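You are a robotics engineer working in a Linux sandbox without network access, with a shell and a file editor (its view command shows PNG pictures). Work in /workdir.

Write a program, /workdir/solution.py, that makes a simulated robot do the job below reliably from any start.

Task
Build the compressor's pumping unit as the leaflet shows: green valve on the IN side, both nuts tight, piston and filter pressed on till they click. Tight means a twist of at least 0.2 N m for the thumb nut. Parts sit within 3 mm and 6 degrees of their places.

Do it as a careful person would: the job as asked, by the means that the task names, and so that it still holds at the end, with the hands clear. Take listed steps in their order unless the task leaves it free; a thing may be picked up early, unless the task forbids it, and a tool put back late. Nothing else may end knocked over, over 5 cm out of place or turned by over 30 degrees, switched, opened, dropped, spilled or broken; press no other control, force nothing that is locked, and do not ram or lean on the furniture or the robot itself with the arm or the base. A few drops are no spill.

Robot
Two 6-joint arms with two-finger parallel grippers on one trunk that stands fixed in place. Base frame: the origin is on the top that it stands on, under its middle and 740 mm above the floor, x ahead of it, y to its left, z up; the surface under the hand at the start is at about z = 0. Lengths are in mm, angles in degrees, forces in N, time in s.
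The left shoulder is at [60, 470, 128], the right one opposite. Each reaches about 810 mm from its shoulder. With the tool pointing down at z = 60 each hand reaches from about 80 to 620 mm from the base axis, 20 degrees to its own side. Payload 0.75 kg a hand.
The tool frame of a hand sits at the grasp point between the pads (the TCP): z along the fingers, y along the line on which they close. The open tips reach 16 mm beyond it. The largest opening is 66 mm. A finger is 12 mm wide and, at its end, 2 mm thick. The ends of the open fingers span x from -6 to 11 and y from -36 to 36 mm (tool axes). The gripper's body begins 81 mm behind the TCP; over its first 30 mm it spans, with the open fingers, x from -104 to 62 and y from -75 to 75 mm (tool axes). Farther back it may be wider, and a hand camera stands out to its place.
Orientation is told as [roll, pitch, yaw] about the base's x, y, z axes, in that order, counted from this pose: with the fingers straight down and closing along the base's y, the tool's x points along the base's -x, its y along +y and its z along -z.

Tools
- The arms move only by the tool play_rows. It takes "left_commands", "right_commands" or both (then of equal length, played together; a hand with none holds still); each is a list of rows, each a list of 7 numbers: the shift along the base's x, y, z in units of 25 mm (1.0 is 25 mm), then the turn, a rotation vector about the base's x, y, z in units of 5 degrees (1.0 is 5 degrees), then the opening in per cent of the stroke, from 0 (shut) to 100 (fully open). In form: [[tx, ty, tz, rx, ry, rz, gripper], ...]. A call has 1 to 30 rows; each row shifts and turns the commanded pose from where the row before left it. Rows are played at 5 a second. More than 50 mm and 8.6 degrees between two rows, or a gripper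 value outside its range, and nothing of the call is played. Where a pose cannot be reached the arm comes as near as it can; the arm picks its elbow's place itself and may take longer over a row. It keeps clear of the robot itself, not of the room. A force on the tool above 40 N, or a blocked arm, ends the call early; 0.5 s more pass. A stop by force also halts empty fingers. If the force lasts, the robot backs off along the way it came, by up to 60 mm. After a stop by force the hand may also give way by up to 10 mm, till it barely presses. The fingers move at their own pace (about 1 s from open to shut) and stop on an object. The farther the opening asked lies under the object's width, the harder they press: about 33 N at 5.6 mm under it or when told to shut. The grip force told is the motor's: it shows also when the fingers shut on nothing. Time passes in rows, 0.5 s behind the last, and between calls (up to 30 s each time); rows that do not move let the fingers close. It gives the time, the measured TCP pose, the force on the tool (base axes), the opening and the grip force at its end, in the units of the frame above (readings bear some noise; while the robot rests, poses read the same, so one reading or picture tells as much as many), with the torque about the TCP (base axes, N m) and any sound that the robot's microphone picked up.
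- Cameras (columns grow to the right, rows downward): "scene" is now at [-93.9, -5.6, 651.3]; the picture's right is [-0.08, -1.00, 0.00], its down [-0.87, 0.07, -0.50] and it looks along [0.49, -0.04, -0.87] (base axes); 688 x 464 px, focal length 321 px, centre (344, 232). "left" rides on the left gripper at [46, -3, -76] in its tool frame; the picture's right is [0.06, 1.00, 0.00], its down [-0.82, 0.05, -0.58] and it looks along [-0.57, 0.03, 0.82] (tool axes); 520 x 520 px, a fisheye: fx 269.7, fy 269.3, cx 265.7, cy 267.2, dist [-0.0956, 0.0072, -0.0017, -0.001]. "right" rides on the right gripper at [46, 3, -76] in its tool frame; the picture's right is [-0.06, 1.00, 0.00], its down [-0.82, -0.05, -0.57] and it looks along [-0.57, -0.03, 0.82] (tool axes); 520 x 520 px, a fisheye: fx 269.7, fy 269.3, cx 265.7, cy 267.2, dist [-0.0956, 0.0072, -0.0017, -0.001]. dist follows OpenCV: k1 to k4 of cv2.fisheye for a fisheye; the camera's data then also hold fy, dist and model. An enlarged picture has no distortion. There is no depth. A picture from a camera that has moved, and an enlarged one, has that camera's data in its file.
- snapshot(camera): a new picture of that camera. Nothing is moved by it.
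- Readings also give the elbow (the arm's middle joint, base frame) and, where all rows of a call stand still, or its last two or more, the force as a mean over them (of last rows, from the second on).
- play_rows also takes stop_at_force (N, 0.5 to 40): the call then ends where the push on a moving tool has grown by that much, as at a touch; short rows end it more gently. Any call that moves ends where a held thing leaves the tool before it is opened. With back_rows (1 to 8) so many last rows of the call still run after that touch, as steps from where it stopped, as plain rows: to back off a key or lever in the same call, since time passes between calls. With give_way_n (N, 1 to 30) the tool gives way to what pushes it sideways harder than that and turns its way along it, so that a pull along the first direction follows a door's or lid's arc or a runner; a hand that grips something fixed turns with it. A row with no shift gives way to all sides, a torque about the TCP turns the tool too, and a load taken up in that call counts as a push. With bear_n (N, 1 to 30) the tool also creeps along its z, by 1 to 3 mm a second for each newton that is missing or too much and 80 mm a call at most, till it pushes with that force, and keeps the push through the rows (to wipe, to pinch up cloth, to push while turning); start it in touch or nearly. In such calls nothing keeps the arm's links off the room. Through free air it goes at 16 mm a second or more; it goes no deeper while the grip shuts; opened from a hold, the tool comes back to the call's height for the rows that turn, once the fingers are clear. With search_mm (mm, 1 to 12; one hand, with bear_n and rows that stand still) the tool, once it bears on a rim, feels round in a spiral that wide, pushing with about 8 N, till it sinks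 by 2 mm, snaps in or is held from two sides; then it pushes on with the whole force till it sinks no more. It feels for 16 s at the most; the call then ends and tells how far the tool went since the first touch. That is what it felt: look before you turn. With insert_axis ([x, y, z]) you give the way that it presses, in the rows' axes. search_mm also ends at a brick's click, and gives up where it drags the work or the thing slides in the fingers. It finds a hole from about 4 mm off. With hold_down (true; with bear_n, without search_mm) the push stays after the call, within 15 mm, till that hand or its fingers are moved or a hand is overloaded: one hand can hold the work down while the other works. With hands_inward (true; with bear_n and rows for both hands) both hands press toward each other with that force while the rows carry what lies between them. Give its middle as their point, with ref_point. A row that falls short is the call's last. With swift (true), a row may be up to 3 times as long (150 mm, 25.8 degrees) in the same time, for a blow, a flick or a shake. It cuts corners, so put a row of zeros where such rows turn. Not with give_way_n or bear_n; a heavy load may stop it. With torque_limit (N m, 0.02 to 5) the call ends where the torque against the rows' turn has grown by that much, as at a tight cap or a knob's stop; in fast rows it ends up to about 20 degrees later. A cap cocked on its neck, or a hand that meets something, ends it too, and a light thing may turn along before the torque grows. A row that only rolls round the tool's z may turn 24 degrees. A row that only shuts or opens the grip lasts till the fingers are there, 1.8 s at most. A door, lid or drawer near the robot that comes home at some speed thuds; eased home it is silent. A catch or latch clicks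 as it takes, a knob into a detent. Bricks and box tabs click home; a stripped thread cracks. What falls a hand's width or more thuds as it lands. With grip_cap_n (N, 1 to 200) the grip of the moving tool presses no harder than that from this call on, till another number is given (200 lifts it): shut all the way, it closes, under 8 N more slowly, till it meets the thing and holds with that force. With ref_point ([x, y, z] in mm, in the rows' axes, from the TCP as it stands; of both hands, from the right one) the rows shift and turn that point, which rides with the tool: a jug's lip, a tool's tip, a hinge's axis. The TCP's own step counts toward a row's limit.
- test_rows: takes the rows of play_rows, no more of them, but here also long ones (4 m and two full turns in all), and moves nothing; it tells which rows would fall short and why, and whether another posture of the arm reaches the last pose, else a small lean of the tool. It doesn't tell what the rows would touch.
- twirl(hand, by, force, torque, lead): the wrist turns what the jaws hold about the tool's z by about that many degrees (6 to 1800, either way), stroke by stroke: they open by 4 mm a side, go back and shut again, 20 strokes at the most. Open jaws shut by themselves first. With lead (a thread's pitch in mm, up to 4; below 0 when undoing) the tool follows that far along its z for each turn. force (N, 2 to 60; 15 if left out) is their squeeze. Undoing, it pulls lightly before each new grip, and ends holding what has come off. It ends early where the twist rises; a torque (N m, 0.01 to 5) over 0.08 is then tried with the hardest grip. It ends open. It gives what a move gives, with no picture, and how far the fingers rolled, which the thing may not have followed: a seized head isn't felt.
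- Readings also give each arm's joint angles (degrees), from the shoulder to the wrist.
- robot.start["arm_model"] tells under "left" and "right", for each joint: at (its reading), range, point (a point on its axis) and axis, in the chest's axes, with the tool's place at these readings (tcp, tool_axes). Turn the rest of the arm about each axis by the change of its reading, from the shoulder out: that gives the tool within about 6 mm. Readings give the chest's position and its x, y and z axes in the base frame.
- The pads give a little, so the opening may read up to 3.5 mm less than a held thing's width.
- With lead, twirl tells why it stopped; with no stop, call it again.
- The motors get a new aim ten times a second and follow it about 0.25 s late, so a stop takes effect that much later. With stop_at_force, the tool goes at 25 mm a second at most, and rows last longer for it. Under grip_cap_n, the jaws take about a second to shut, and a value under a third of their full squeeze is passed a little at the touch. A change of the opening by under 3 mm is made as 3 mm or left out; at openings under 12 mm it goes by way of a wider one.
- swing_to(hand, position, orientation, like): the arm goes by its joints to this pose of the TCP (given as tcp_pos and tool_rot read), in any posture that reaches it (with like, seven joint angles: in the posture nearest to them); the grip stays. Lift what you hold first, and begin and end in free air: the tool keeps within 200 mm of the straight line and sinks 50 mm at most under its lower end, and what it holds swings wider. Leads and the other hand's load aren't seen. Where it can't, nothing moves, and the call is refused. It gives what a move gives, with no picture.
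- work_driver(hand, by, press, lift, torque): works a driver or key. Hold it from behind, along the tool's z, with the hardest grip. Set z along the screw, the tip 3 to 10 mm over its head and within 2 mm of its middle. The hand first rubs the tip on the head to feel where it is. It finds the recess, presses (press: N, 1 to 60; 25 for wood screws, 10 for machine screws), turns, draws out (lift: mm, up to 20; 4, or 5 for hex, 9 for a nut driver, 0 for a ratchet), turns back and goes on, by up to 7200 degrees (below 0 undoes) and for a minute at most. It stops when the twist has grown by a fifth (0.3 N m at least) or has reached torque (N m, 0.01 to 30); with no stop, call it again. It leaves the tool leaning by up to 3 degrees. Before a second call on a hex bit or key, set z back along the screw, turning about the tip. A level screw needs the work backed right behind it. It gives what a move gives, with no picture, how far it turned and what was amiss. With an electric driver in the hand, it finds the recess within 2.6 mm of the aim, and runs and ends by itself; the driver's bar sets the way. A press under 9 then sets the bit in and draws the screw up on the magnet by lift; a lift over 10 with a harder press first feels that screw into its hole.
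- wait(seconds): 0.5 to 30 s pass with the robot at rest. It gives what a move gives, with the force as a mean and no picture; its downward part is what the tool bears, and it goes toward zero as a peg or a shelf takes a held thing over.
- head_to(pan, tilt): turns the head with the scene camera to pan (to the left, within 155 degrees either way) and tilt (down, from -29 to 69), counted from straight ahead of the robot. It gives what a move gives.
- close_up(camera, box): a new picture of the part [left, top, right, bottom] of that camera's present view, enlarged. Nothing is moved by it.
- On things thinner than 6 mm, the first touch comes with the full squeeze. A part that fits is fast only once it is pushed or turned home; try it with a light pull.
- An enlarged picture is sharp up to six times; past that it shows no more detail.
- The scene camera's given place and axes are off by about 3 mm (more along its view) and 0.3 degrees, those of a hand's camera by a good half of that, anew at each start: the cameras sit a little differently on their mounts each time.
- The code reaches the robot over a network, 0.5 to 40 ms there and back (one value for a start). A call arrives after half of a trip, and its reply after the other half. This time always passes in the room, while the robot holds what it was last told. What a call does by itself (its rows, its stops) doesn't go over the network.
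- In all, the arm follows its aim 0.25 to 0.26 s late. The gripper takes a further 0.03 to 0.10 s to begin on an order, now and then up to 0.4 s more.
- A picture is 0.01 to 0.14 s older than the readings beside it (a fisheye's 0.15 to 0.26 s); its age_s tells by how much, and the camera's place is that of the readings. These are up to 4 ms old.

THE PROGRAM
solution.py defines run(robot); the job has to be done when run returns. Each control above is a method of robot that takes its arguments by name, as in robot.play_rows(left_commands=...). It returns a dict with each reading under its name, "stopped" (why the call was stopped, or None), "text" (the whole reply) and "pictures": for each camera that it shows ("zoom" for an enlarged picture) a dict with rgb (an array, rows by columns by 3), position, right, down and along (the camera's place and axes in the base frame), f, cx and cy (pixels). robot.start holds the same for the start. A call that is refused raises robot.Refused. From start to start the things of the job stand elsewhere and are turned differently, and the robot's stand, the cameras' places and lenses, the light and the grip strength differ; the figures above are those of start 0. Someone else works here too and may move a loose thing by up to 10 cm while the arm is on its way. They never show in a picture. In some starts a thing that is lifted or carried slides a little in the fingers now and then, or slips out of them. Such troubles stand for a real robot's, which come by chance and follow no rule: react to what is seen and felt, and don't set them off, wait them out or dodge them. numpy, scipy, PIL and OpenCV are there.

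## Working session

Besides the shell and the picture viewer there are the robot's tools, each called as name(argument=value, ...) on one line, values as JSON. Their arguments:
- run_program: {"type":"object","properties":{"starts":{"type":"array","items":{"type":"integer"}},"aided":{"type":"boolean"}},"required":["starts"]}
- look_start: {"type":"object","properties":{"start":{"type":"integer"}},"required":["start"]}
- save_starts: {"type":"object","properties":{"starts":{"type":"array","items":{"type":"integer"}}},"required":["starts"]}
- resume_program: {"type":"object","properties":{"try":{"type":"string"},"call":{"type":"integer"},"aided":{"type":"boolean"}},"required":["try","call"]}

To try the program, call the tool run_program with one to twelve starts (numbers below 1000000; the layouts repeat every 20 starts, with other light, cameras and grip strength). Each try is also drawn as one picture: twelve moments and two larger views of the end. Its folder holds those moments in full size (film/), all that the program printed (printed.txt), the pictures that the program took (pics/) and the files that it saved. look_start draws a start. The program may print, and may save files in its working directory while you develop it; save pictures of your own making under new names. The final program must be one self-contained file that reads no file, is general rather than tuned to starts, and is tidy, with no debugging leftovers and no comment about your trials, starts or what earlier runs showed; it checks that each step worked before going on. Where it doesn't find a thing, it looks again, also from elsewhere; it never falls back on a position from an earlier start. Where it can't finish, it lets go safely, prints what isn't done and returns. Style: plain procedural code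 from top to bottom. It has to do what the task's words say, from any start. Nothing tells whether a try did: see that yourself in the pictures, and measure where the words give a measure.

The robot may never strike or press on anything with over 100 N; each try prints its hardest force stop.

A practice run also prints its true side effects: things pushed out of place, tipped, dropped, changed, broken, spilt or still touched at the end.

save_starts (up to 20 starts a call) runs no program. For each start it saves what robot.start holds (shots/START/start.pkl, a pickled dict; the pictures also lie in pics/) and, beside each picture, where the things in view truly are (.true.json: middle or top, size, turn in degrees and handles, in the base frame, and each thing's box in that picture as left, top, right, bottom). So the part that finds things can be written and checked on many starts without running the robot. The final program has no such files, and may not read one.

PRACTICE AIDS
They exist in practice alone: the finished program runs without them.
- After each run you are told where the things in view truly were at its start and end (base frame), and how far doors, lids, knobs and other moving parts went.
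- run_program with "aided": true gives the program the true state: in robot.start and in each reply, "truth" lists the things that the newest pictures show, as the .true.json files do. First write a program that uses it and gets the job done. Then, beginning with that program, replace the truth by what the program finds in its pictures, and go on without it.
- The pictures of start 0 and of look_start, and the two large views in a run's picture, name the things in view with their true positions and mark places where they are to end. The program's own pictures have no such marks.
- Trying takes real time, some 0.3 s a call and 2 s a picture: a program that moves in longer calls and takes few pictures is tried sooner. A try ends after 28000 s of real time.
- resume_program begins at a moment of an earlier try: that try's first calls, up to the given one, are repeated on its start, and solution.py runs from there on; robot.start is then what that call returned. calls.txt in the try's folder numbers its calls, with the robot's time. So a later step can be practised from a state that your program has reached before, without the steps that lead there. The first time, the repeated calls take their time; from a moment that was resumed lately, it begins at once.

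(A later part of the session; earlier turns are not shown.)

```bash
cd /workdir; cat dev/src/70_handling.py
```

```text
# ---------------------------------------------------------------- moving about


def must(reply):
    if reply["stopped"]:
        raise Setback(reply["stopped"])
    return reply


def travel(w, hand, goal, load=None):
    """Lifts the hand, carries it over all that stands in the way, and lowers it onto the goal."""
    heights, start = room(w)[11.0], true_pose(w, hand)
    points = hand_points(round(w.now[hand + "_opening"]))
    if load:
        form = SHAPES[load.kind]
        bounds = box(*np.outer([form.length, form.width], [-0.5, 0.5]), (0, form.height))
        points = np.vstack([points, apply(load.held, skin(bounds))])
    for z in np.arange(max(start[2, 3], goal[2, 3]), 420, 15):
        first, last = lifted(hand, start, z), lifted(hand, goal, z)
        if all(clash(heights, apply(T, points)) < -20 for T in [first, *route(hand, first, last, 15)]):
            break
    for _ in range(3):
        now = true_pose(w, hand)[2, 3]
        if now < z - 8:
            must(move(w, hand, lifted(hand, start, (now + z) / 2), shifted(first, 5 * UP), step=25))
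    must(move(w, hand, last, step=40))
    must(move(w, hand, lifted(hand, goal, (goal[2, 3] + z) / 2), goal, step=20, rest=2))


def park(w, *hands):
    for hand in hands:
        if norm(miss_of(w, hand, park_pose(hand))) > 30:
            travel(w, hand, park_pose(hand))


def make_way_for(w, hand):
    park(w, *(other for other in SIDE if other != hand))


def miss_of(w, hand, goal):
    return true_pose(w, hand)[:3, 3] - goal[:3, 3]


def settle(w, hand, goal, within):
    """Comes down to a pose in free air. The joints stick at small steps, so each try starts from above."""
    must(move(w, hand, shifted(goal, 9 * UP), step=10))
    trail = [miss_of(w, hand, goal)]  #D
    for tries in range(6):
        must(move(w, hand, shifted(goal, 8 * UP), goal, step=5))
        miss, goal = miss_of(w, hand, goal), pose(goal[:3, 3], true_pose(w, hand)[:3, :3])
        trail.append(miss)  #D
        if norm(miss * [1, 1, 0.5]) < within * (1 + tries / 8):
            break
    log('  settle', *trail)  #D
    if norm(miss) > 5:
        raise Setback("the hand cannot get to its place")


def sink(w, hand, depth):
    """Goes straight down by so much, or till something holds the tool up."""
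    stage, owed = 9.0, 0.0
    trail = []  #D
    while depth > 0.7 and owed < 9:
        before, stage = true_pose(w, hand)[2, 3], min(stage, depth + 2)
        must(nudge(w, hand, -stage * UP, step=5))
        gain = before - true_pose(w, hand)[2, 3]
        depth, owed = depth - gain, stage - gain + owed * (gain < 2.5)
        trail.append('%.0f>%.1f' % (stage, gain))  #D
        stage = 5.0 if owed > 3 else 16.0
    log('  sink', *trail, 'left %.1f' % depth, w.now[hand + '_ft_force'])  #D


# ---------------------------------------------------------------- looking for the parts


def solids_of(parts):
    return [planes for part in parts for planes in placed_solids(SHAPES[part.kind].solids, part.pose)]


def others(w, *skipped):
    return [part for part in w.parts if all(part is not other for other in skipped)]


def move_pump(w, motion):
    for part in w.parts:
        if part.place == "pump":
            part.pose = motion @ part.pose


def read_labels(w, paints, eye):
    """Finds the green IN and the red OUT label, which tell the crankcase's front and its inlet's side."""
    patch = np.mgrid[24:47, -46:-37, 7:8].reshape(3, -1).T

    def share(colour, T, side):
        cells = np.rint(cast(eye, apply(T, patch * [side, 1, 1])) - MAP_CORNER).astype(int)
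        return paints[colour][tuple(np.clip(cells, 0, np.subtract(MAP_SIZE, 1)).T)].mean()

    score, T, side = max(((share("green", T, side) + share("red", T, -side), T, side)
                          for T in alike("crankcase", w.crankcase.pose) for side in (-1, 1)), key=lambda way: way[0])
    log('  labels', round(score, 2), side)  #D
    if score > 0.5:
        w.crankcase.pose, w.inlet_side = T, side


def find_pump(w, views, paints):
    """Finds the crankcase, and carries along what is mounted on it."""
    found = max(guesses(views, paints, "crankcase", 0.35), key=lambda guess: guess.merit, default=None)
    if found is None:
        return False
    if w.crankcase is None:
        w.crankcase, w.pump_home, found.place = found, found.pose[:3, 3].copy(), "pump"
        w.parts.append(found)
    T = max(alike("crankcase", found.pose), key=lambda T: T[:3, 0] @ w.crankcase.pose[:3, 0])
    move_pump(w, T @ inv(w.crankcase.pose))
    return True


def missing_kinds(w):
    kinds = [step.kind for step in w.steps]
    for part in others(w, w.crankcase):
        kinds.remove(part.kind)
    return kinds


def take_stock(w, views):
    """Adds what these views of the bench show to the known parts. Returns the colours that are left over."""
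    eye, paints = views[0].pose[:3, 3], colours(flatten(views))
    if views[0].hand:
        blank(paints, eye, [apply(views[0].tool, lump) for lump in finger_lumps(views[0].opening)], 4)
    else:
        w.easel = easel_lumps(paints)
    blank(paints, eye, robot_lumps() + w.easel, 2)
    w.pump_seen = w.pump_seen or find_pump(w, views, paints)
    if w.pump_seen and not w.inlet_side:
        read_labels(w, paints, eye)
    blank(paints, eye, [lump for part in w.parts for lump in lumps_at(part.kind, part.pose)], 3)
    w.parts += identify(views, paints, missing_kinds(w), w.refuted)
    return paints


def look_down_on(w, x, y):
    """Brings a hand's camera over a spot. Returns a wide and an enlarged view, or nothing where no hand reaches."""
    heights = room(w)
    ways = [(awkwardness(w, hand, T, 0, STROKE, heights) + (lean / 30) ** 2, hand, T) for hand in SIDE
            for yaw in range(0, 360, 30) for lean in (-20, 0, 20) for T in [tool_pose([x, y, 230], yaw, lean)]]
    for cost, hand, T in sorted(ways, key=lambda way: way[0])[:8]:
        if cost < np.inf and robot_allows(w, hand, T):
            w.opening[hand] = STROKE
            travel(w, hand, T)
            return [sight(w, hand), close_up(w, hand, box((x - 90, x + 90), (y - 90, y + 90), [0]))]
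    return []


def survey(w, tiles):
    """Finds the pump and every loose part anew: with the head's camera, and what is hidden from it with the hands'."""
    w.parts, w.pump_seen = [part for part in w.parts if part.place == "pump"], False
    paints, eye = take_stock(w, tiles), tiles[0].pose[:3, 3]
    middle = w.crankcase.pose[:2, 3] if w.crankcase else np.array([250.0, 0.0])
    behind = unit(middle - eye[:2])
    spots = [middle + 110 * behind + [0, aside] for aside in (0, 70, -70)] + sorted(
        np.mgrid[130:401:135, -450:451:180].reshape(2, -1).T, key=lambda spot: norm(spot - middle))
    for spot in spots:
        if missing_kinds(w) or not (w.pump_seen and w.inlet_side):
            log('  look for', missing_kinds(w), spot)  #D
            views = look_down_on(w, *spot)
            if views:
                take_stock(w, views)
    blank(paints, eye, robot_lumps() + [lump for part in w.parts for lump in lumps_at(part.kind, part.pose)], 30)
    w.clutter = np.zeros(MAP_SIZE, bool)
    for blob in blobs(list(paints.values()), 400):
        w.clutter[tuple(blob.T)] = True
    log('survey', *['%s%s%s' % (p.kind[:3], p.pose[:2, 3].round().astype(int), 'L' * int(p.pose[2, 2] < .9)) for p in w.parts if p.place == 'bench' or p is w.crankcase], 'missing', missing_kinds(w))  #D


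def locate(w, hand, part):
    """Measures a part on the bench with the hand's camera. Returns the motion of its pose."""
    view = close_up(w, hand, np.vstack(lumps_at(part.kind, part.pose)), 16)
    T, share = edge_fit([view], part.kind, part.pose, solids_of(others(w, part)))
    keep(view, visible_edges(view, [(SHAPES[part.kind], T)])); log('  locate', part.kind, (T - part.pose)[:3, 3], round(share, 2))  #D
    if share < 0.6:
        w.refuted.append((part.kind, part.pose))
        raise Setback("the %s is not where it was" % part.kind)
    return T @ inv(part.pose)


def check_hold(w, hand, part):
    """Measures how the part sits in the fingers."""
    view = close_up(w, hand, np.vstack(lumps_at(part.kind, true_pose(w, hand) @ part.held)), 20)
    share, found = refit(view, part.kind, view.tool @ part.held, view.tool @ pose(PAD),
                         [2, 0.5, 2, 0.7, 4, 1.5 * (not SHAPES[part.kind].round)])
    if share < 0.5 or not holds(w, part):
        raise Setback("the %s is not held as it should be" % part.kind)
    part.held, part.pose = inv(view.tool) @ found, found


def pump_blockers(w, tool):
    """The solids that may hide the crankcase: the other parts, and the load of a hand in this pose."""
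    return [planes for part in others(w, w.crankcase) for planes in placed_solids(
        SHAPES[part.kind].solids, tool @ part.held if part.place == "hand" else part.pose)]


def locate_pump(w, hand):
    """Measures the pump with the hand's camera; where the load is in the way, from beside it."""
    start, frame = true_pose(w, hand), w.crankcase.pose @ pose([0, 0, 110])

    def worth(step):
        view = wide_view(w, hand)
        view.pose, view.tool, view.opening = shifted(view.pose, step), shifted(start, step), w.now[hand + "_opening"]
        edges = visible_edges(view, [(SHAPES["crankcase"], w.crankcase.pose)], pump_blockers(w, view.tool))
        tops = np.sum(norm(edges[:, :3] - frame[:3, 3], axis=1) < 75)
        return min(tops, 70) - norm(step) / 3 - 10 * strain(w, hand, view.tool)

    step = max([np.zeros(3)] + [rot([0, 0, angle]) @ [55, 0, 0] for angle in range(0, 360, 45)], key=worth)
    if step.any():
        must(move(w, hand, shifted(start, step + 3 * UP), step=20, rest=2))
    view = close_up(w, hand, apply(w.crankcase.pose, box((-55, 55), (-35, 35), (DECK, STUD_TOP))))
    share, found = refit(view, "crankcase", w.crankcase.pose, frame, [1.8, 1.8, 0.5, 0, 0, 0.8],
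                         pump_blockers(w, view.tool))
    if share < 0.53:
        raise Setback("the pump is not where it was")
    move_pump(w, found @ inv(w.crankcase.pose))
    if step.any():
        must(move(w, hand, start, step=20))


def seat_of(w, step):
    return w.crankcase.pose @ pose([step.x * w.inlet_side, 0, step.z])


def gap_under(w, step, most=0.0):
    """How far over its seat the hand's camera sees a part on the pump, looking up to so high. None if it doesn't."""
    form, seat, fits = SHAPES[step.kind], seat_of(w, step), []
    corners = [lump + z * UP for lump in lumps_at(step.kind, seat) for z in (0, most)]
    view = close_up(w, step.part.plan.hand, np.vstack(corners), 12)
    for z in np.arange(0, most + 3, 6):
        edges = visible_edges(view, [(form, shifted(seat, z * UP))], solids_of(others(w, step.part)))
        motion, share = fit_edges(view, edges, seat, [1.2, 1.2, 2.5, 0, 0, 0.5 * (not form.round)])
        fits.append((share, z + motion[2, 3]))
        keep(view, edges, motion); log('  seated', z, (motion @ seat - seat)[:3, 3], round(share, 2), len(edges))  #D
    share, gap = max(fits)
    return gap if share > 0.55 else None


# ---------------------------------------------------------------- handling the parts


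def holds(w, part):
    return w.now[part.plan.hand + "_opening"] > part.plan.width - 5


def grip(w, part):
    plan = part.plan
    set_opening(w, plan.hand, plan.width - 9)
    if not holds(w, part) or w.now[plan.hand + "_opening"] > plan.width + (2 if plan.clean else 9):
        raise Setback("the fingers have missed the " + part.kind)


def let_go(w, part):
    must(set_opening(w, part.plan.hand, max(part.plan.width + RELEASE, w.now[part.plan.hand + "_opening"] + 6)))


def take(w, part, plan):
    """Measures a part on the bench from above and grips it. Returns the pose that the tool was to have."""
    hand, part.plan = plan.hand, plan
    make_way_for(w, hand)
    w.opening[hand] = plan.opening
    travel(w, hand, shifted(plan.tool, HOVER * UP))
    sight(w, hand)
    motion = locate(w, hand, part)
    part.pose, grasp = motion @ part.pose, motion @ plan.tool
    settle(w, hand, grasp, 1.6)
    grip(w, part)
    log('  gripped', w.now[hand + '_opening'], w.now[hand + '_grip_force'], miss_of(w, hand, grasp))  #D
    return grasp


def pick_up(w, part, plan):
    grasp = take(w, part, plan)
    slip = inv(true_pose(w, plan.hand)) @ grasp
    part.held = pose(slip[:3, 3] * [1, 0, 1], rot(rotvec(slip[:3, :3]) * [0, 1, 0])) @ plan.held
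    part.place, part.home = "hand", part.pose
    must(move(w, plan.hand, shifted(grasp, HOVER * UP), step=10, rest=2))


def set_down(w, part, place):
    """Lowers the held part till it stands on the bench, and lets go."""
    hand = part.plan.hand
    travel(w, hand, shifted(place @ inv(part.held), HOVER * UP), part)
    with suppress(Setback):
        check_hold(w, hand, part)
    goal = place @ inv(part.held)
    if strain(w, hand, goal) < np.inf:
        must(move(w, hand, shifted(goal, 30 * UP), step=10))
    sink(w, hand, (true_pose(w, hand) @ part.held - place)[2, 3] + 1)
    part.pose, part.place = shifted(place, (true_pose(w, hand) @ part.held - place)[:3, 3] * [1, 1, 0]), "bench"
    let_go(w, part)
    must(nudge(w, hand, (HOVER + 5) * UP, step=10))


def shift_pump(w, pick, shift):
    """Draws the crankcase over the bench by its rod."""
    grasp = take(w, w.crankcase, pick)
    must(move(w, pick.hand, shifted(grasp, shift + UP), step=4, rest=2))
    let_go(w, w.crankcase)
    must(nudge(w, pick.hand, 100 * UP, step=10))
    move_pump(w, pose(shift))


def over_seat(step):
    """How far over its seat a part passes clear of the studs."""
    return (STUD_TOP + 20 - step.z) * UP


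def put_on(w, part, step):
    """Brings the held part down onto its seat, and keeps hold of it. Where it catches, the next try aims aside."""
    hand, seat, aside = part.plan.hand, inv(w.crankcase.pose) @ part.plan.goal, np.zeros(3)
    travel(w, hand, shifted(part.plan.goal @ inv(part.held), over_seat(step)), part)
    for _ in range(4):
        sight(w, hand)
        locate_pump(w, hand)
        check_hold(w, hand, part)
        goal = shifted(w.crankcase.pose @ seat @ inv(part.held), aside)
        settle(w, hand, shifted(goal, (step.entry - step.z + 4) * UP), 1.0)
        sink(w, hand, miss_of(w, hand, goal)[2] - max(step.rest - 2, 0))
        off = (true_pose(w, hand) @ part.held)[:3, 3] - seat_of(w, step)[:3, 3]
        log('  foot at', off)  #D
        if off[2] < step.rest + (1.5 if step.kind == "nut" else 3) and norm(off[:2]) < (2.5 if step.kind == "nut" else 4):
            part.pose, part.place, step.part = shifted(w.crankcase.pose @ seat, step.rest * UP), "pump", part
            return
        aside = -1.2 * unit(rot([0, 0, 35]) @ off * [1, 1, 0])
        must(move(w, hand, shifted(goal, over_seat(step)), step=10, rest=2))
    raise Setback("the %s does not go on" % part.kind)


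def take_hold_again(w, step):
    """Grips a part that was left on the pump, and sets it as far down as it goes by itself."""
    part, hand = step.part, step.part.plan.hand
    make_way_for(w, hand)
    w.opening[hand] = min(STROKE, part.plan.width + RELEASE)
    travel(w, hand, shifted(part.pose @ inv(part.plan.held), over_seat(step)))
    sight(w, hand)
    locate_pump(w, hand)
    gap = gap_under(w, step, step.entry - step.z)
    if gap is None:
        w.parts, step.part = others(w, part), None
        raise Setback("the %s is not on the pump" % step.kind)
    part.pose[2, 3] = seat_of(w, step)[2, 3] + gap
    settle(w, hand, part.pose @ inv(part.plan.held), 1.2)
    grip(w, part)
    sink(w, hand, gap - step.rest)
    part.pose[2, 3] -= max(gap - step.rest, 0)


def withdraw(w, step):
    """Lets go of a part on the pump and lifts the hand off it."""
    let_go(w, step.part)
    must(nudge(w, step.part.plan.hand, over_seat(step) + 5 * UP, step=15, rest=2))


def press_home(w, step):
    """Presses on a part's top with the shut fingertips, harder and harder till it clicks."""
    hand, clicks = step.part.plan.hand, w.clicks
    above = true_pose(w, hand)
    tips = apply(above, finger_corners(FINGER[0], 0, 1)[::2])
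    lowest = np.average(tips, axis=0, weights=np.exp(-tips[:, 2] + tips[:, 2].min()))
    touch = shifted(above, apply(step.part.pose, [0, 0, SHAPES[step.kind].height]) - lowest)
    must(move(w, hand, shifted(touch, 14 * UP), step=15))
    set_opening(w, hand, 0)
    settle(w, hand, shifted(touch, 4 * UP), 1.2)
    sink(w, hand, 6)
    for force in (18, 22, 26, 30):
        if w.clicks == clicks:
            stand_still(w, hand, 6, bear_n=force, insert_axis=[0, 0, -1])
            log('  press', force, miss_of(w, hand, touch), w.now[hand + '_ft_force'])  #D
    must(move(w, hand, shifted(touch, 14 * UP), step=10))
    w.opening[hand] = step.part.plan.opening
    must(move(w, hand, shifted(above, 10 * UP), step=15, rest=4))


def swing(w, hand, T, axis, first, last, pace=22.0, **options):
    """Takes the tool round an upright axis, from one angle past the pose T to another, sinking as the thread does."""
    radius = norm((T[:3, 3] - WRIST_TO_TCP * T[:3, 2] - axis)[:2])
    count = int(np.ceil(abs(last - first) / min(pace, 570 / radius)))
    goals = [pose(axis) @ screw([0, 0, PITCH * angle / 360, 0, 0, angle]) @ pose(-axis) @ T
             for angle in np.linspace(first, last, count + 1)[1:]]
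    return move(w, hand, *goals, swift=True, **options)


def stroke(w, nut, angles, pace, limit):
    """Turns the held nut clockwise by way of these angles, up to a torque. Returns the hardest twist that it felt."""
    hand, twist = nut.plan.hand, 0.0
    start = true_pose(w, hand)
    for first, last in zip(angles, angles[1:]):
        reply = swing(w, hand, start, nut.pose[:3, 3], -first, -last, pace, rest=0, torque_limit=limit)
        if "torque" in (reply["stopped"] or ""):
            return limit
        twist = max(twist, must(reply)[hand + "_ft_torque"][2] - WRIST_FRICTION)
    return twist


def new_grip(w, step):
    """Lets go of the nut, turns the hand back above it, finds it anew and grips it."""
    nut, hand = step.part, step.part.plan.hand
    angle = (20 - rotvec((true_pose(w, hand) @ nut.plan.held @ inv(nut.pose))[:3, :3])[2]) % 360 - 20
    nut.pose[2, 3] = max(nut.pose[2, 3] - PITCH * angle / 360, seat_of(w, step)[2, 3])
    let_go(w, nut)
    must(nudge(w, hand, 22 * UP, step=10))
    must(swing(w, hand, shifted(nut.pose @ inv(nut.plan.held), 20 * UP), nut.pose[:3, 3], -max(angle, 5), 0, rest=3))
    motion = locate(w, hand, nut)
    move_pump(w, pose(motion[:3, 3] * [1, 1, 0]))
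    nut.pose[2, 3] += motion[2, 3] / 2
    settle(w, hand, shifted(nut.pose @ inv(nut.plan.held), -2 * UP), 1.4)
    grip(w, nut)


def screw_down(w, step):
    """Runs the held nut down its stud, then wrings it slowly till it has twice withstood the twist asked for."""
    nut, twists = step.part, [0.0]
    for _ in range(14 + int(360 * NUT_TRAVEL / PITCH / nut.plan.sweep)):
        if twists[-1] < SEATED:
            twists.append(stroke(w, nut, [0, nut.plan.sweep], 22.0, SEATED))
        else:
            twists.append(stroke(w, nut, range(0, 31, 6), 3.0, 2 * TIGHT))
        log('  twist %.2f' % twists[-1], 'z %.1f' % nut.pose[2, 3], (inv(true_pose(w, nut.plan.hand)) @ nut.pose)[:3, 3], w.now[nut.plan.hand + '_opening'], w.now[nut.plan.hand + '_grip_force'], truth_of(w, nut))  #D
        if min(twists[-4:]) >= SEATED and sorted(twists[-6:])[-2] >= TIGHT:
            return
        new_grip(w, step)
    raise Setback("the nut does not get tight")
```

```bash
cd /workdir; cat dev/src/80_job.py dev/src/40_shapes.py dev/src/55_calibrate.py; cat dev/tplan.py dev/pall.sh dev/brief.sh dev/ed.py
```

```text
# ---------------------------------------------------------------- the job

# The leaflet's steps: the part, its seat toward the IN side and its height, the height at which it first
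# meets the pump, and how far over its seat it rests before it is pressed or screwed home.
LEAFLET = [("piston", 0, 72, ROD_TOP, 1), ("liner", 0, 62, 100, 0), ("finned cylinder", 0, DECK, STUD_TOP, 0),
           ("valve plate", 0, 112, STUD_TOP, 0), ("green valve", POCKET_X, 116, 122, 0),
           ("red valve", -POCKET_X, 116, 122, 0), ("head", 0, 122, STUD_TOP, 0),
           ("spacer", STUD_X, 146, STUD_TOP, 0), ("spacer", -STUD_X, 146, STUD_TOP, 0),
           ("nut", STUD_X, 154, STUD_TOP, NUT_TRAVEL), ("nut", -STUD_X, 154, STUD_TOP, NUT_TRAVEL),
           ("filter", 0, 146, 158, 1)]
CLICKING = ("piston", "filter")


def fetch(w, step):
    """Picks up a part for the step, by way of better places on the bench where needed."""
    for _ in range(6):
        plans = [(plan, part) for part in w.parts if part.kind == step.kind and part.place == "bench"
                 for plan in [plan_move(w, part, seat_of(w, step))] if plan]
        if not plans:
            raise Setback("there is no %s that a hand can get at" % step.kind)
        plan, part = min(plans, key=lambda way: way[0].total)
        log(step.kind, plan.hand, 'leans %.0f/%.0f' % (lean_of(plan.tool), lean_of(plan.goal @ inv(plan.held))), 'cost %.1f/%.1f' % (plan.cost, plan.total), plan.final or plan.goal[:3, 3], plan.sweep or '', '' if plan.clean else 'rough', 't', w.now['clock'], 'call', _N[0])  #D
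        pick_up(w, part, plan)
        if plan.final:
            return part
        set_down(w, part, plan.goal)
    raise Setback("the %s cannot be brought to the pump" % step.kind)


def make_room(w, step):
    """Shifts the pump a little where it stands in its own way, after clearing the parts from its path."""
    pick, shift = plan_shift(w) or (None, None)
    if pick:
        for part in in_the_way(w, shift):
            plan = plan_move(w, part, seat_of(w, next(step for step in w.steps if step.kind == part.kind)), False)
            if plan:
                pick_up(w, part, plan)
                set_down(w, part, plan.goal)
        shift_pump(w, pick, shift)
        park(w, *SIDE)
        survey(w, bench_tiles(w))


def mount(w, step):
    """Puts a part on the pump, makes it fast, and checks that it sits."""
    if step.part:
        take_hold_again(w, step)
    else:
        part = fetch(w, step)
        w.clicks = 0
        put_on(w, part, step)
    if step.kind == "nut":
        screw_down(w, step)
    withdraw(w, step)
    if step.kind in CLICKING and not w.clicks:
        press_home(w, step)
        if not w.clicks:
            raise Setback("the %s has not clicked" % step.kind)
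    gap = gap_under(w, step)
    if gap is None or gap > 2.5:
        raise Setback("the %s does not sit on its place" % step.kind)
    step.part.pose[2, 3] = seat_of(w, step)[2, 3]
    checkpoint(w, str(w.steps.index(step)))  #D


def clear_hands(w, step):
    """Puts down what a hand still holds, and parks both. A part that was lost over its seat may be on it."""
    for part in [part for part in w.parts if part.place == "hand"]:
        over_pump = norm((true_pose(w, part.plan.hand) @ part.held - seat_of(w, step))[:2, 3]) < 8
        if holds(w, part):
            heights = room(w)
            places = resting_places(w, part, dict.fromkeys(SIDE, 0.0), heights)
            place = best_resting(w, part.plan.hand, part.plan, places, heights)[1]
            set_down(w, part, part.home if place is None else place)
        elif over_pump and part.plan.final:
            part.pose, part.place, step.part = part.plan.goal, "pump", part
        else:
            w.parts = others(w, part)
    for hand in SIDE:
        if norm(miss_of(w, hand, park_pose(hand))) > 30:
            set_opening(w, hand, max(w.opening[hand], w.now[hand + "_opening"] + 10))
    park(w, *SIDE)


def persist(w, action, step):
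    """Works at an action till it is done. After each setback, everything is looked at anew."""
    for attempt in range(8):
        try:
            if attempt:
                clear_hands(w, step)
                survey(w, bench_tiles(w))
            action(w, step)
            return True
        except Setback as trouble:
            print("Trouble with the %s: %s" % (step.kind, str(trouble)[:80]))
            w.setbacks += [true_pose(w, hand) for hand in SIDE]
    return False


def run(robot):
    w = new_world(robot)
    w.steps = [SimpleNamespace(kind=kind, x=x, z=z, entry=entry, rest=rest, part=None, done=False)
               for kind, x, z, entry, rest in LEAFLET]
    survey(w, calibrate(w))
    checkpoint(w, 'cal')  #D
    work(w)


def work(w):
    if not w.steps[0].part:
        persist(w, make_room, w.steps[0])
    for step in w.steps:
        step.done = step.done or bool(step.part) or persist(w, mount, step)
        if not step.done:
            break
    clear_hands(w, step)
    print("Not done:", [step.kind for step in w.steps if not step.done])
# ---------------------------------------------------------------- shapes
# A part's frame stands at the middle of its foot, z up, x along its length. A shape has convex
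# lumps (as corners and as planes), rims (edges that show in pictures) and round walls.

STUD_X, STUD_TOP, DECK, ROD_TOP, POCKET_X = 34.0, 162.0, 66.0, 86.6, 11.5
BLOCK, PITCH, NUT_TRAVEL = (35.0, 17.0), 1.0, 6.5
TIGHT, SEATED, WRIST_FRICTION = 0.2, 0.12, 0.04  # N m


def contour(radius, z, x=0.0, straight=(0.0, 0.0), corners=48):
    """A closed polygon: a circle, or a rectangle with round corners."""
    a = (np.arange(corners + 1) + 0.5) * 2 * np.pi / corners
    ring = np.column_stack([np.cos(a), np.sin(a)])
    return np.column_stack([radius * ring + np.sign(ring) * straight + [x, 0], np.full(len(a), z)])


def trace(polygon, count=None):
    """Evenly spaced points along a polygon, each followed by its direction."""
    along = np.r_[0, np.cumsum(norm(np.diff(polygon, axis=0), axis=1))]
    count = count or int(np.clip(along[-1] / 1.5, 16, 90))
    marks = (np.arange(count) + 0.5) / count * along[-1]
    before, at, after = (np.column_stack([np.interp(marks + d, along, c) for c in np.transpose(polygon)])
                         for d in (-0.3, 0, 0.3))
    return np.hstack([at, unit(after - before)])


def rim(radius, z, x=0.0, straight=(0.0, 0.0)):
    return trace(contour(radius, z, x, straight))


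def pair(radius, z, x=STUD_X):
    return np.vstack([rim(radius, z, -x), rim(radius, z, x)])


def prism(radius, low, high, x=0.0, straight=(0.0, 0.0)):
    return np.vstack([contour(radius, z, x, straight, 20) for z in (low, high)])


def box(xs, ys, zs):
    return np.array([[x, y, z] for z in zs for x in xs for y in ys], float)


def hull(corners):
    """The planes of a convex lump, as rows of outward normal and offset."""
    return np.unique(ConvexHull(corners).equations.round(5), axis=0)


def shape(height, width, grip, lumps, rims, walls=(), length=None):
    """grip is the height at which the fingers take the part."""
    return SimpleNamespace(height=height, width=width, length=length or width, round=length is None, grip=grip,
                           lumps=lumps, solids=[hull(lump) for lump in lumps], rims=np.vstack(rims), walls=walls)


def cylinder(radius, height, grip, rims):
    return shape(height, 2 * radius, grip, [prism(radius, 0, height)], rims + [rim(radius, 0.8)],
                 [(radius, 1, height - 1.5, 0)])


def block(height, grip, rims, lumps=(), walls=()):
    return shape(height, 52.0, grip, [prism(9, 0, height, straight=BLOCK), *lumps],
                 rims + [rim(9, 0.6, straight=BLOCK)], walls, length=88.0)


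VALVE = cylinder(8, 20, 14, [rim(2, 20), rim(5.5, 20), rim(7, 20), rim(8, 19)])
SHAPES = {
    "crankcase": shape(DECK, 100.0, 0,
                       [prism(9, 0, 7, straight=(64, 41)), prism(16, 0, DECK, straight=(42, 20)),
                        prism(5, 50, ROD_TOP), prism(3, 50, STUD_TOP, -STUD_X), prism(3, 50, STUD_TOP, STUD_X),
                        box((-15, 15), (30, 70), (18, 50))],
                       [rim(15.7, DECK, straight=(42, 20)), rim(19.4, DECK), rim(3.2, ROD_TOP), pair(2.0, STUD_TOP),
                        rim(9, 6.6, straight=(64, 41))],
                       [(5, DECK, ROD_TOP - 3, 0), (3, DECK, STUD_TOP - 2, -STUD_X), (3, DECK, STUD_TOP - 2, STUD_X)],
                       length=146.0),
    "piston": cylinder(15.65, 28, 16, [rim(14.1, 28)] + [rim(15.65, z) for z in (26.5, 23.3, 21.85, 19.3, 17.85)]),
    "liner": cylinder(19, 50, 36, [rim(16, 48.8), rim(17.1, 50), rim(18, 50), rim(19, 49)]),
    "finned cylinder": block(46, 30, [rim(8.5, 46, straight=BLOCK), rim(20.8, 46), rim(19.5, 44.7), pair(5.1, 46),
                                      pair(3.6, 44.5)]),
    "valve plate": block(10, 5, [rim(8.4, 10, straight=BLOCK), pair(9.2, 10, POCKET_X), pair(4.6, 10)]),
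    "green valve": VALVE,
    "red valve": VALVE,
    "head": block(24, 12, [rim(7, 24, straight=BLOCK), rim(9, 22, straight=BLOCK), pair(4.7, 24), pair(3.6, 23),
                           rim(3.4, 36), rim(4.8, 36), rim(6, 24.1)], [prism(6, 20, 36)], [(6, 24, 34, 0)]),
    "spacer": cylinder(8, 8, 4, [rim(4.55, 8), rim(7.4, 8), rim(8, 7.4)]),
    "nut": cylinder(13, 13, 6, [rim(3.3, 12), rim(4.4, 13), rim(12.4, 13), rim(13, 12.4)]),
    "filter": shape(44, 30.0, 26, [prism(15, 0, 41), prism(13, 36, 44)],
                    [rim(7.7, 0), rim(15, 0.8), rim(15, 14), rim(15.5, 36), rim(13.1, 44)],
                    [(15, 1, 14, 0), (14.8, 14, 36, 0), (15.5, 36, 41, 0)]),
}

# A finger's cross-sections in the tool's frame: z, x from and to, and y from and to beyond the opening.
FINGER = [(16.0, -1.8, 8.1, 0.0, 2.15), (-38.0, -21.2, 21.1, 5.4, 19.4), (-54.0, -26.0, 30.0, 6.0, 27.0),
          (-81.0, -26.0, 31.0, 4.0, 27.0)]
PALM = [box((-28, 34), (-75, 75), (-80, -112)), box((-108, -28), (-24, 24), (-95, -140)),
        box((34, 62), (-14, 14), (-81, -111)), box((38, 54), (-14, 14), (-70, -81)),
        box((-36, 36), (-36, 36), (-112, -240))]


def finger_corners(section, opening, side):
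    z, *span = section
    return box(span[:2], side * (opening / 2 + np.array(span[2:])), [z])


def finger_lumps(opening):
    return [np.vstack([finger_corners(a, opening, side), finger_corners(b, opening, side)])
            for side in (-1, 1) for a, b in zip(FINGER, FINGER[1:])]


def placed_solids(solids, T):
    return [planes @ inv(T) for planes in solids]


def hidden(points, eye, solids, grow):
    """Which points the solids, grown by so much, hide from the eye."""
    out = np.zeros(len(points), bool)
    for planes in solids:
        here = points @ planes[:, :3].T + planes[:, 3] - grow
        there = planes[:, :3] @ eye + planes[:, 3] - grow
        t = here / (here - there + 1e-12)
        enter = np.where(here > 0, np.where(there > 0, 2.0, t), 0.0).max(1)
        leave = np.where((here <= 0) & (there > 0), t, 1.0).min(1)
        out |= (leave - enter) * norm(eye - points, axis=1) > (3.0 if grow < 0 else 0.0)
    return out


# ---------------------------------------------------------------- calibration

TOUR = [((280, 330, 200), 0, 0), ((290, 150, 230), -90, 20), ((170, 210, 200), -150, 0),
        ((230, 70, 230), -60, -10), ((250, 290, 130), 20, 0)]


def park_pose(hand):
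    return tool_pose([260, 470 * SIDE[hand], 290], 0)


def measure_mount(w, hand):
    """Finds the camera's place on the hand from the outline of the open fingers."""
    edges = []
    for side in (-1, 1):
        tip, root = (finger_corners(section, w.now[hand + "_opening"], side) for section in FINGER[:2])
        upper = tip + 0.55 * (root - tip)
        edges += [trace([upper[3], tip[3]], 25), trace([tip[2], tip[0]], 14), trace([tip[0], upper[0]], 25)]
    edges = np.vstack(edges)
    view = close_up(w, hand, apply(true_pose(w, hand), edges[edges[:, 2] > 2, :3]), 8)
    view.pose = inv(view.tool) @ view.pose
    motion, share = fit_edges(view, edges[in_picture(view, project(view, edges[:, :3]), 6)], np.eye(4),
                              [2, 2, 3, 0, 0, 0])
    if share > 0.85:
        w.mount[hand] = w.error[hand][12:15] - motion[:3, 3] @ view.pose[:3, :3]


def calibrate(w):
    """Maps the bench, then has each hand look at it from several postures. Returns the map's tiles."""
    for hand in SIDE:
        move(w, hand, park_pose(hand))
    call(w, "head_to", pan=0, tilt=62)
    tiles = bench_tiles(w)
    w.grain = grain(flatten(tiles))
    for hand, s in SIDE.items():
        for (x, y, z), yaw, lean in TOUR:
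            move(w, hand, *(tool_pose([x, s * y, h], s * yaw, lean) for h in (max(z, 210), z)), rest=2)
            sight(w, hand)
            if hand not in w.mount and len(w.sightings[hand]) >= 3:
                measure_mount(w, hand)
        move(w, hand, shifted(true_pose(w, hand), 100 * UP), park_pose(hand))
    fit_head_camera(w, tiles)
    return tiles


def new_world(robot):
    w = SimpleNamespace(robot=robot, now=robot.start, opening={hand: STROKE for hand in SIDE},
                        error={"left": np.zeros(18), "right": np.zeros(18), "scene": np.zeros(6)},
                        turning={hand: np.zeros(6) for hand in SIDE},
                        sightings={hand: [] for hand in SIDE}, mount={}, camera_on_tool={}, wide={},
                        parts=[], crankcase=None, inlet_side=0, easel=[], clutter=np.zeros(MAP_SIZE, bool), refuted=[],
                        setbacks=[], clicks=0)
    for camera, picture in robot.start["pictures"].items():
        w.wide[camera] = view_of(w, camera, picture)
    return w


from lib import *
import time
exec(open('truthw.py').read())
L=pickle.load(open('layouts.pkl','rb'))
def robot_allows(w,h,T): return True
log=print
import lib; lib.log=print; lib.robot_allows=robot_allows
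STEPS=[('piston',0,72),('liner',0,62),('finned cylinder',0,66),('valve plate',0,112),('green valve',-11.5,116),('red valve',11.5,116),('head',0,122),('spacer',-34,146),('spacer',34,146),('nut',-34,154),('nut',34,154),('filter',0,146)]
for s in map(int,sys.argv[1:]):
    w=SimpleNamespace(setbacks=[],error={h:np.zeros(18) for h in SIDE}); parts_from_truth(w,L[s],s); out=[]; t0=time.time()
    w.steps=[SimpleNamespace(kind=k,x=x,z=z) for k,x,z,*_ in LEAFLET]; w.inlet_side=-1; w.pump_home=w.crankcase.pose[:3,3].copy()
    if s in (4,12,15) or os.environ.get('S'):
        r=plan_shift(w)
        if r:
            print('shift',r[1],r[0].hand,lean_of(r[0].tool),r[0].cost)
            for part in in_the_way(w,r[1]):
                p=plan_move(w,part,seat_of(w,next(x for x in w.steps if x.kind==part.kind)),False); print(' clear',part.kind,p and p.goal[:2,3])
                if p: part.pose=p.goal
            w.crankcase.pose=shifted(w.crankcase.pose,r[1])
    for k,x,z in STEPS:
        part=[p for p in w.parts if p.kind==k and p.place=='bench'][0]; seat=w.crankcase.pose@pose([x,0,z]); o=k[:3]+':'
        for i in range(4):
            p=plan_move(w,part,seat)
            if p is None: o+='NONE%s'%part.pose[:2,3].astype(int); break
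            o+='%s%d/%d%s'%(p.hand[0].upper(),round(lean_of(p.tool)),round(lean_of(p.goal@inv(p.held))),'!' if p.cost>4 else '')
            if p.sweep: o+='s%d'%p.sweep
            if not p.clean: o+='~%.0f'%p.cost
            if not p.final and p.goal[2,2]<.9: o+='lie'
            part.pose=p.goal
            if p.final: break
            o+='>'
        part.pose=seat; part.place='pump'
        if ('!' in o or '~' in o or 'NONE' in o or o.count('>')>1+(k=='filter') or os.environ.get('V')): out.append(o)
    print(s,w.crankcase.pose[:2,3].astype(int),' '.join(out),'%.0fs'%(time.time()-t0),flush=True)
#!/bin/bash
cd /workdir/dev; export OMP_NUM_THREADS=1; (python3 tplan.py 0 2 4 6 8 10 12 14 16 18 > /tmp/pa.txt 2>&1 & python3 tplan.py 1 3 5 7 9 11 13 15 17 19 > /tmp/pb.txt 2>&1; wait); cat /tmp/pa.txt /tmp/pb.txt | sort -n
#!/bin/bash
# usage: brief.sh RUN [start]  -> one-line-per-event digest
for d in /workdir/runs/$1_start${2:-*}; do echo "--- $(basename $d): misses $(grep -c 'foot at' $d/log.txt) twists $(grep twist $d/log.txt | awk '$2>0.11{printf "%s ",$2}')"; grep -E "^##|>> " $d/log.txt | grep -v -E "torque grew|snap|Trouble" | cut -c1-150 | head -8; done

def sub(p,old,new):
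    s=open(p).read(); assert s.count(old)==1,(p,old[:60],s.count(old)); open(p,'w').write(s.replace(old,new))
def between(p,a,b,new):
    s=open(p).read(); i=s.index(a); j=s.index(b,i) if b else len(s); open(p,'w').write(s[:i]+new+s[j:])
D='/workdir/dev/src/'
G,A,C,S,E_,K,F,P,H,J=[D+n+'.py' for n in '10_geometry 20_arm 30_cameras 40_shapes 50_edges 55_calibrate 57_finding 60_planning 70_handling 80_job'.split()]
```

```bash
cd /workdir; cat dev/src/50_edges.py dev/src/57_finding.py
```

```text
# ---------------------------------------------------------------- fitting shapes to a picture's edges


def visible_edges(view, things, blockers=()):
    """Points and directions of the edges of (shape, pose) pairs that the view shows."""
    eye, edges, solids = view.pose[:3, 3], [], []
    for part, T in things:
        lines, local_eye = [part.rims], apply(inv(T), eye)
        for radius, low, high, x in part.walls:
            dx, dy = local_eye[:2] - [x, 0]
            spread = np.arccos(min(1.0, radius / np.hypot(dx, dy)))
            for a in np.arctan2(dy, dx) + np.array([-spread, spread]) if spread > 0.8 else []:
                ends = np.array([[x + radius * np.cos(a), radius * np.sin(a), z] for z in (low, high)])
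                lines.append(trace(ends, int(np.clip((high - low) / 3, 3, 25))))
        lines = np.vstack(lines)
        edges.append(np.hstack([apply(T, lines[:, :3]), lines[:, 3:] @ T[:3, :3].T]))
        solids += placed_solids(part.solids, T)
    edges = np.vstack(edges)
    fingers = [hull(apply(view.tool, lump)) for lump in finger_lumps(view.opening)] if view.hand else []
    points = edges[:, :3]
    clear = ~hidden(points, eye, solids, -0.4) & ~hidden(points, eye, [*blockers, *fingers], 1.0)
    return edges[clear & in_picture(view, project(view, points), 6)]


def edge_profiles(view, edges, frame, reach):
    """Edge strength across each edge, by half pixels, and how a screw in the frame moves the edge."""
    if not hasattr(view, "smooth"):
        image = view.rgb.astype(np.float32)
        view.smooth, view.level = blur(image, 0.9), blur(image.mean(2), 3) + 15
    points = edges[:, :3]
    pixels = project(view, points)
    along = unit(project(view, points + 0.1 * edges[:, 3:]) - pixels)
    across = along[:, ::-1] * [1, -1]
    slope = np.column_stack([
        ((project(view, apply(frame @ screw(0.05 * k) @ inv(frame), points)) - pixels) * across).sum(1) / 0.05
        for k in np.eye(6)])
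    offsets = np.arange(-2 * reach - 1, 2 * reach + 2) / 2
    grid = (pixels[:, None] + offsets[:, None] * across[:, None]).astype(np.float32)
    colour = np.mean([cv2.remap(view.smooth, grid + np.float32(d * along[:, None]), None, cv2.INTER_LINEAR,
                                borderMode=cv2.BORDER_REPLICATE) for d in (-1.5, 0, 1.5)], axis=0)
    level = cv2.remap(view.level, grid, None, cv2.INTER_LINEAR, borderMode=cv2.BORDER_REPLICATE)
    return norm(colour[:, 2:] - colour[:, :-2], axis=2) / level[:, 1:-1], slope


def edge_peaks(strength):
    """The strength, from 0 to 1, of the local peaks in each profile, and where they lie in pixels."""
    before, at, after = strength[:, :-2], strength[:, 1:-1], strength[:, 2:]
    peak = np.where((at > before) & (at >= after), np.clip((at - 0.025) / 0.1, 0, 1) ** 0.5, 0)
    middle = at.shape[1] // 2
    return peak, (np.arange(at.shape[1]) - middle + np.clip(peak_offset(before, at, after), -1, 1)) / 2


def fit_edges(view, edges, frame, spread):
    """Moves the edges by a screw in the frame, of about this spread, till they lie on the picture's.

    Returns the motion and the share of the edges that the picture confirms."""
    if len(edges) < 20:
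        return np.eye(4), 0.0
    spread, x = np.asarray(spread, float) + 1e-6, np.zeros(6)
    scale = np.median(norm(project(view, edges[:, :3] + view.pose[:3, 0]) - project(view, edges[:, :3]), axis=1))
    rows, random = np.arange(len(edges)), np.random.default_rng(0)

    def measure(reach):
        T = frame @ screw(x) @ inv(frame)
        moved = np.hstack([apply(T, edges[:, :3]), edges[:, 3:] @ T[:3, :3].T])
        strength, slope = edge_profiles(view, moved, frame, reach)
        return *edge_peaks(strength), slope

    widest = np.percentile(norm(measure(2)[2] * spread, axis=1), 90)
    for share, softness in ((1.3, 0.3), (0.5, 0.22), (0.2, 0.15)):
        peak, _, slope = measure(int(np.clip(3 * share * widest, 6, 90)))
        sigma = 2 * max(softness * scale, 0.12 * share * widest, 0.8)
        field = np.minimum(gaussian_filter1d(peak, sigma, mode="constant") * sigma * 2.5, 1.0)
        trials = np.vstack([np.zeros(6), random.normal(size=(2500, 6)) * spread * share])
        index = np.rint(2 * trials @ slope.T).astype(int) + field.shape[1] // 2
        score = field[rows, np.clip(index, 0, field.shape[1] - 1)].mean(1)
        x = x + trials[np.argmax(score - 0.004 * (((x + trials) / spread) ** 2).sum(1))]
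    for gate in np.maximum(np.array([0.5, 0.35, 0.25, 0.2, 0.2]) * scale, [2.0, 1.5, 1.2, 1.0, 1.0]):
        peak, where, slope = measure(int(3 * gate) + 2)
        pull = peak * np.exp(-0.5 * (where / gate) ** 2)
        best = pull.argmax(1)
        weight, miss = pull[rows, best], where[rows, best]
        normal = slope.T * weight / (2 * gate) ** 2
        x = x + np.linalg.solve(normal @ slope + np.diag(spread ** -2), normal @ miss - x / spread ** 2)
    return frame @ screw(x) @ inv(frame), float(np.mean(weight > 0.25))


def refit(view, kind, T, frame, spread, blockers=()):
    """Fits a part to a view from near its supposed pose, then from farther off. Returns the edges' share and the pose."""
    fits = []
    for widening in (1, 3):
        found = T
        for scale in (widening, 0.35):
            edges = visible_edges(view, [(SHAPES[kind], found)], blockers)
            motion, share = fit_edges(view, edges, frame, scale * np.array(spread))
            found = motion @ found
        fits.append((share - 0.02 * widening, found))
        if share > 0.85:
            break
    share, found = max(fits, key=lambda fit: fit[0])
    keep(view, visible_edges(view, [(SHAPES[kind], found)], blockers)); log('  fit', kind, (found - T)[:3, 3], rotvec(found[:3, :3] @ T[:3, :3].T), [round(f[0], 2) for f in fits], len(edges))  #D
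    return share, found


# ---------------------------------------------------------------- finding things by colour and outline

COATS = {"crankcase": [("blue", lump) for lump in SHAPES["crankcase"].lumps[:2]],
         "piston": [("grey", prism(15.65, 0, 26)), ("white", prism(15, 26, 28))],
         "head": [("grey", prism(9, 0, 22, straight=BLOCK)), ("white", prism(8, 22, 24, straight=BLOCK))],
         "filter": [("black", prism(15, 0, 14)), ("gold", prism(15, 14, 36)), ("black", prism(15, 36, 43))],
         **{kind: [(colour, SHAPES[kind].lumps[0])] for kind, colour in (
             ("liner", "grey"), ("finned cylinder", "black"), ("valve plate", "gold"), ("spacer", "black"),
             ("nut", "gold"))},
         **{colour + " valve": [(colour, prism(8, 0, 19.5)), ("white", prism(5.2, 19.5, 20))]
            for colour in ("green", "red")}}


def colours(flat):
    """How surely, from 0 to 1, each pixel of a flattened picture has each colour, judged against the wood near it."""
    tone = blur(tones(flat.rgb), 0.7)
    ground = usual = wood_tone(tone, flat.seen)
    for tolerance in ([1.2, 0.22, 0.08], [0.5, 0.1, 0.05]):
        wood = (flat.seen & np.all(abs(tone - ground) < tolerance, axis=2)).astype(np.float32)[..., None]
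        sums = cv2.resize(np.dstack([tone * wood, wood]), None, fx=0.1, fy=0.1, interpolation=cv2.INTER_AREA)
        sums = cv2.resize(blur(sums, 3.5) + 0.01 * blur(sums, 15), MAP_SIZE[::-1]) + 1e-4 * np.r_[usual, 1]
        ground = sums[..., :3] / sums[..., 3:]
    light, red, green = np.moveaxis(tone - ground, -1, 0)

    def ramp(value, low, high):
        return (np.clip((value - low) / (high - low), 0, 1) * flat.seen).astype(np.float32)

    plain = ramp(abs(green), 0.3, 0.2) * ramp(red, -0.8, -0.65)
    black = ramp(light + red, -0.4, -0.8) * ramp(red, 0.4, 0.2) * plain
    return {"black": black, "grey": np.maximum(black, ramp(red, -0.04, -0.13) * plain),
            "white": ramp(red, -0.08, -0.18) * ramp(light, -0.6, -0.35) * plain,
            "gold": ramp(red, 0.25, 0.45) * ramp(green, 0.03, 0.1),
            "blue": ramp(red, -0.55, -0.75) * ramp(green, 0.3, 0.2),
            "green": ramp(green, 0.12, 0.3) * ramp(red, 0.5, 0.25),
            "red": ramp(green, -0.1, -0.25) * ramp(red, 0.2, 0.5)}


def disc(radius):
    return cv2.getStructuringElement(cv2.MORPH_ELLIPSE, (2 * int(radius) + 1,) * 2)


def cast(eye, lump):
    """The corners of a lump as the eye sees them against the bench."""
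    return bench_points(eye, np.minimum(lump, [np.inf, np.inf, eye[2] - 15]), np.zeros(6))


def fill(image, points, value):
    cv2.fillConvexPoly(image, cv2.convexHull(np.rint(16 * points[:, ::-1]).astype(np.int32)), value, shift=4)


def blank(paints, eye, lumps, margin):
    """Wipes out what these lumps cover."""
    covered = np.zeros(MAP_SIZE, np.uint8)
    for lump in lumps:
        fill(covered, cast(eye, lump) - MAP_CORNER, 1)
    covered = cv2.dilate(covered, disc(margin)) > 0
    for paint in paints.values():
        paint[covered] = 0


def blobs(paints, least):
    """The pixels of each patch that has any of these colours and at least this area."""
    mask = cv2.morphologyEx((np.max(paints, axis=0) > 0.5).astype(np.uint8), cv2.MORPH_CLOSE, disc(1))
    count, labels, stats, _ = cv2.connectedComponentsWithStats(cv2.morphologyEx(mask, cv2.MORPH_OPEN, disc(2)))
    return [np.argwhere(labels[top:top + height, left:left + width] == k) + [top, left]
            for k, (left, top, width, height, area) in enumerate(stats) if k and area >= least]


def resting(kind, x, y, heading, tip=0):
    """A part's pose on the bench with its middle over x, y: standing, or tipped about its y axis."""
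    form, R = SHAPES[kind], rot([0, 0, heading]) @ rot([0, tip, 0])
    lowest = (np.vstack(form.lumps) @ R[2]).min()
    return pose([x, y, -lowest] - R[:, 2] * [form.height / 2, form.height / 2, 0], R)


def lumps_at(kind, T):
    return [apply(T, lump) for lump in SHAPES[kind].lumps]


def middle_of(kind, T):
    return apply(T, [0, 0, SHAPES[kind].height / 2])


def overlap(paints, eye, kind, T, reach):
    """Slides a part's picture over the colours, up to reach. Returns the best overlap and the pose there."""
    coats = sorted(((colour, apply(T, lump)) for colour, lump in COATS[kind]),
                   key=lambda coat: -norm(coat[1].mean(0) - eye))
    outlines = [cast(eye, lump) - MAP_CORNER for _, lump in coats]
    low = np.floor(np.vstack(outlines).min(0)).astype(int) - 7
    size = np.ceil(np.vstack(outlines).max(0)).astype(int) + 8 - low
    drawn = np.zeros(size, np.uint8)
    for k, points in enumerate(outlines):
        fill(drawn, points - low, k + 1)
    cells = np.ix_(*(np.clip(np.arange(-reach, size[k] + reach) + low[k], 0, MAP_SIZE[k] - 1) for k in (0, 1)))
    near = [paints[colour][cells] for colour, _ in coats]
    halo = (cv2.dilate(drawn, disc(6)) > 0) & (drawn == 0)
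    hits = sum(cv2.matchTemplate(paint, np.float32(drawn == k + 1), cv2.TM_CCORR) for k, paint in enumerate(near))
    score = hits / (np.sum(drawn > 0) + 2 * cv2.matchTemplate(np.max(near, axis=0), np.float32(halo), cv2.TM_CCORR))
    shift = np.array(np.unravel_index(score.argmax(), score.shape)) - reach
    return score.max(), shifted(T, np.r_[shift * (1 - middle_of(kind, T)[2] / eye[2]), 0])


def match(paints, eye, kind, blob, tip):
    """The best overlap of a standing or tipped part with a patch, and the pose that gives it."""
    form = SHAPES[kind]
    x, y = eye[:2] + (blob.mean(0) + MAP_CORNER - eye[:2]) * (1 - form.height / 2 / eye[2])
    reach = int(np.clip((np.ptp(blob, axis=0).max() - form.width) / 2, 6, 50))
    turns = tip or not form.round
    _, T = max((overlap(paints, eye, kind, resting(kind, x, y, heading, tip), reach)
                for heading in (range(0, 360 if tip else 180, 15) if turns else [0])), key=lambda tried: tried[0])
    middle = pose(middle_of(kind, T))
    return max((overlap(paints, eye, kind, middle @ screw([0, 0, 0, 0, 0, by]) @ inv(middle) @ T, 3)
                for by in (range(-9, 10, 3) if turns else [0])), key=lambda tried: tried[0])


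def edge_fit(views, kind, T, blockers=()):
    """Fits a part on the bench to the edges in the view that shows it best. Returns its pose and their share."""
    form, corners = SHAPES[kind], np.vstack(lumps_at(kind, T))
    view = max(views, key=lambda view: in_picture(view, project(view, corners), 6).mean() * view.focal[0] ** 0.4)
    turns = not (form.round and abs(T[2, 2]) > 0.9)
    for spread in ([4, 4, 0.5, 0, 0, 4 * turns], [1, 1, 0.5, 0, 0, turns]):
        edges = visible_edges(view, [(form, T)], blockers)
        motion, share = fit_edges(view, edges, pose(middle_of(kind, T)), spread)
        T = motion @ T
    return T, share


def guesses(views, paints, kind, least):
    """Poses in which a part fits both the colours and the edges, each with how well it does."""
    eye, area = views[0].pose[:3, 3], SHAPES[kind].width * SHAPES[kind].length
    for blob in blobs([paints[colour] for colour, _ in COATS[kind]], 0.35 * area):
        for tip in (0, 90)[:1 + SHAPES[kind].round] if len(blob) < 5 * area + 8000 else ():
            score, T = match(paints, eye, kind, blob, tip)
            if score > least:
                T, share = edge_fit(views, kind, T)
                yield SimpleNamespace(kind=kind, pose=T, place="bench", score=score, share=share,
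                                      merit=score + share - 0.1 * (tip and kind != "filter"))


def identify(views, paints, wanted, refuted=()):
    """Finds parts of the wanted kinds, the surest first, and wipes them out of the colours.

    A guess counts for less where a closer look has refuted the like."""
    eye, wanted, found = views[0].pose[:3, 3], list(wanted), []
    for least in (1.55, 1.35):
        candidates = [guess for kind in set(wanted) for guess in guesses(views, paints, kind, 0.5)]
        for guess in candidates:
            guess.merit -= 0.2 * sum(kind == guess.kind and norm((T - guess.pose)[:3, 2:] * [20, 1]) < 10
                                     for kind, T in refuted)
        for part in sorted(candidates, key=lambda guess: -guess.merit):
            unclaimed = overlap(paints, eye, part.kind, part.pose, 3)[0] > part.score - 0.12
            if part.kind in wanted and unclaimed and part.share > 0.7 and part.merit > least:
                wanted.remove(part.kind)
                found.append(part)
                blank(paints, eye, lumps_at(part.kind, part.pose), 2)
    return found


def easel_lumps(paints):
    """The leaning leaflet as steps, from its lower edge: the longest straight front of white on the far side."""
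    white = cv2.morphologyEx(np.uint8(paints["white"] > 0.5), cv2.MORPH_CLOSE, disc(4))
    fronts = np.argwhere(white[1:] > white[:-1])
    x, y = (fronts[fronts[:, 0] > MAP_SIZE[0] / 2] + MAP_CORNER).T
    lines = [(np.convolve(np.bincount(np.int32(x - slope * y), minlength=9), np.ones(3), "same"), slope)
             for slope in np.linspace(-0.3, 0.3, 121)]
    votes, slope = max(lines, key=lambda line: line[0].max())
    if votes.max() < 150:
        return []
    on_line = y[abs(x - slope * y - votes.argmax() - 0.5) < 2.5]
    middle = np.argmax(np.convolve(np.bincount(on_line - MAP_CORNER[1], minlength=MAP_SIZE[1]), np.ones(415), "same"))
    middle += MAP_CORNER[1]
    T = pose([votes.argmax() + slope * middle, middle, 0], rot([0, 0, -np.degrees(np.arctan(slope))]))
    return [apply(T, box((z / 2 - 9, 200), (-218, 218), (0, z + 10))) for z in range(0, 270, 10)]


def robot_lumps():
    """The arms' feet and the mast, which leans back."""
    foot = [prism(108, 0, 22), prism(68, 0, 150), box((-200, 0), (-68, 68), (0, 75))]
    return [lump + shoulder(hand) * [1, 1, 0] for hand in SIDE for lump in foot] + [
        prism(50, 0, 45), prism(38, 0, 105), prism(22, 0, 200, -12), prism(22, 0, 300, -42), prism(22, 0, 450, -75)]
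```

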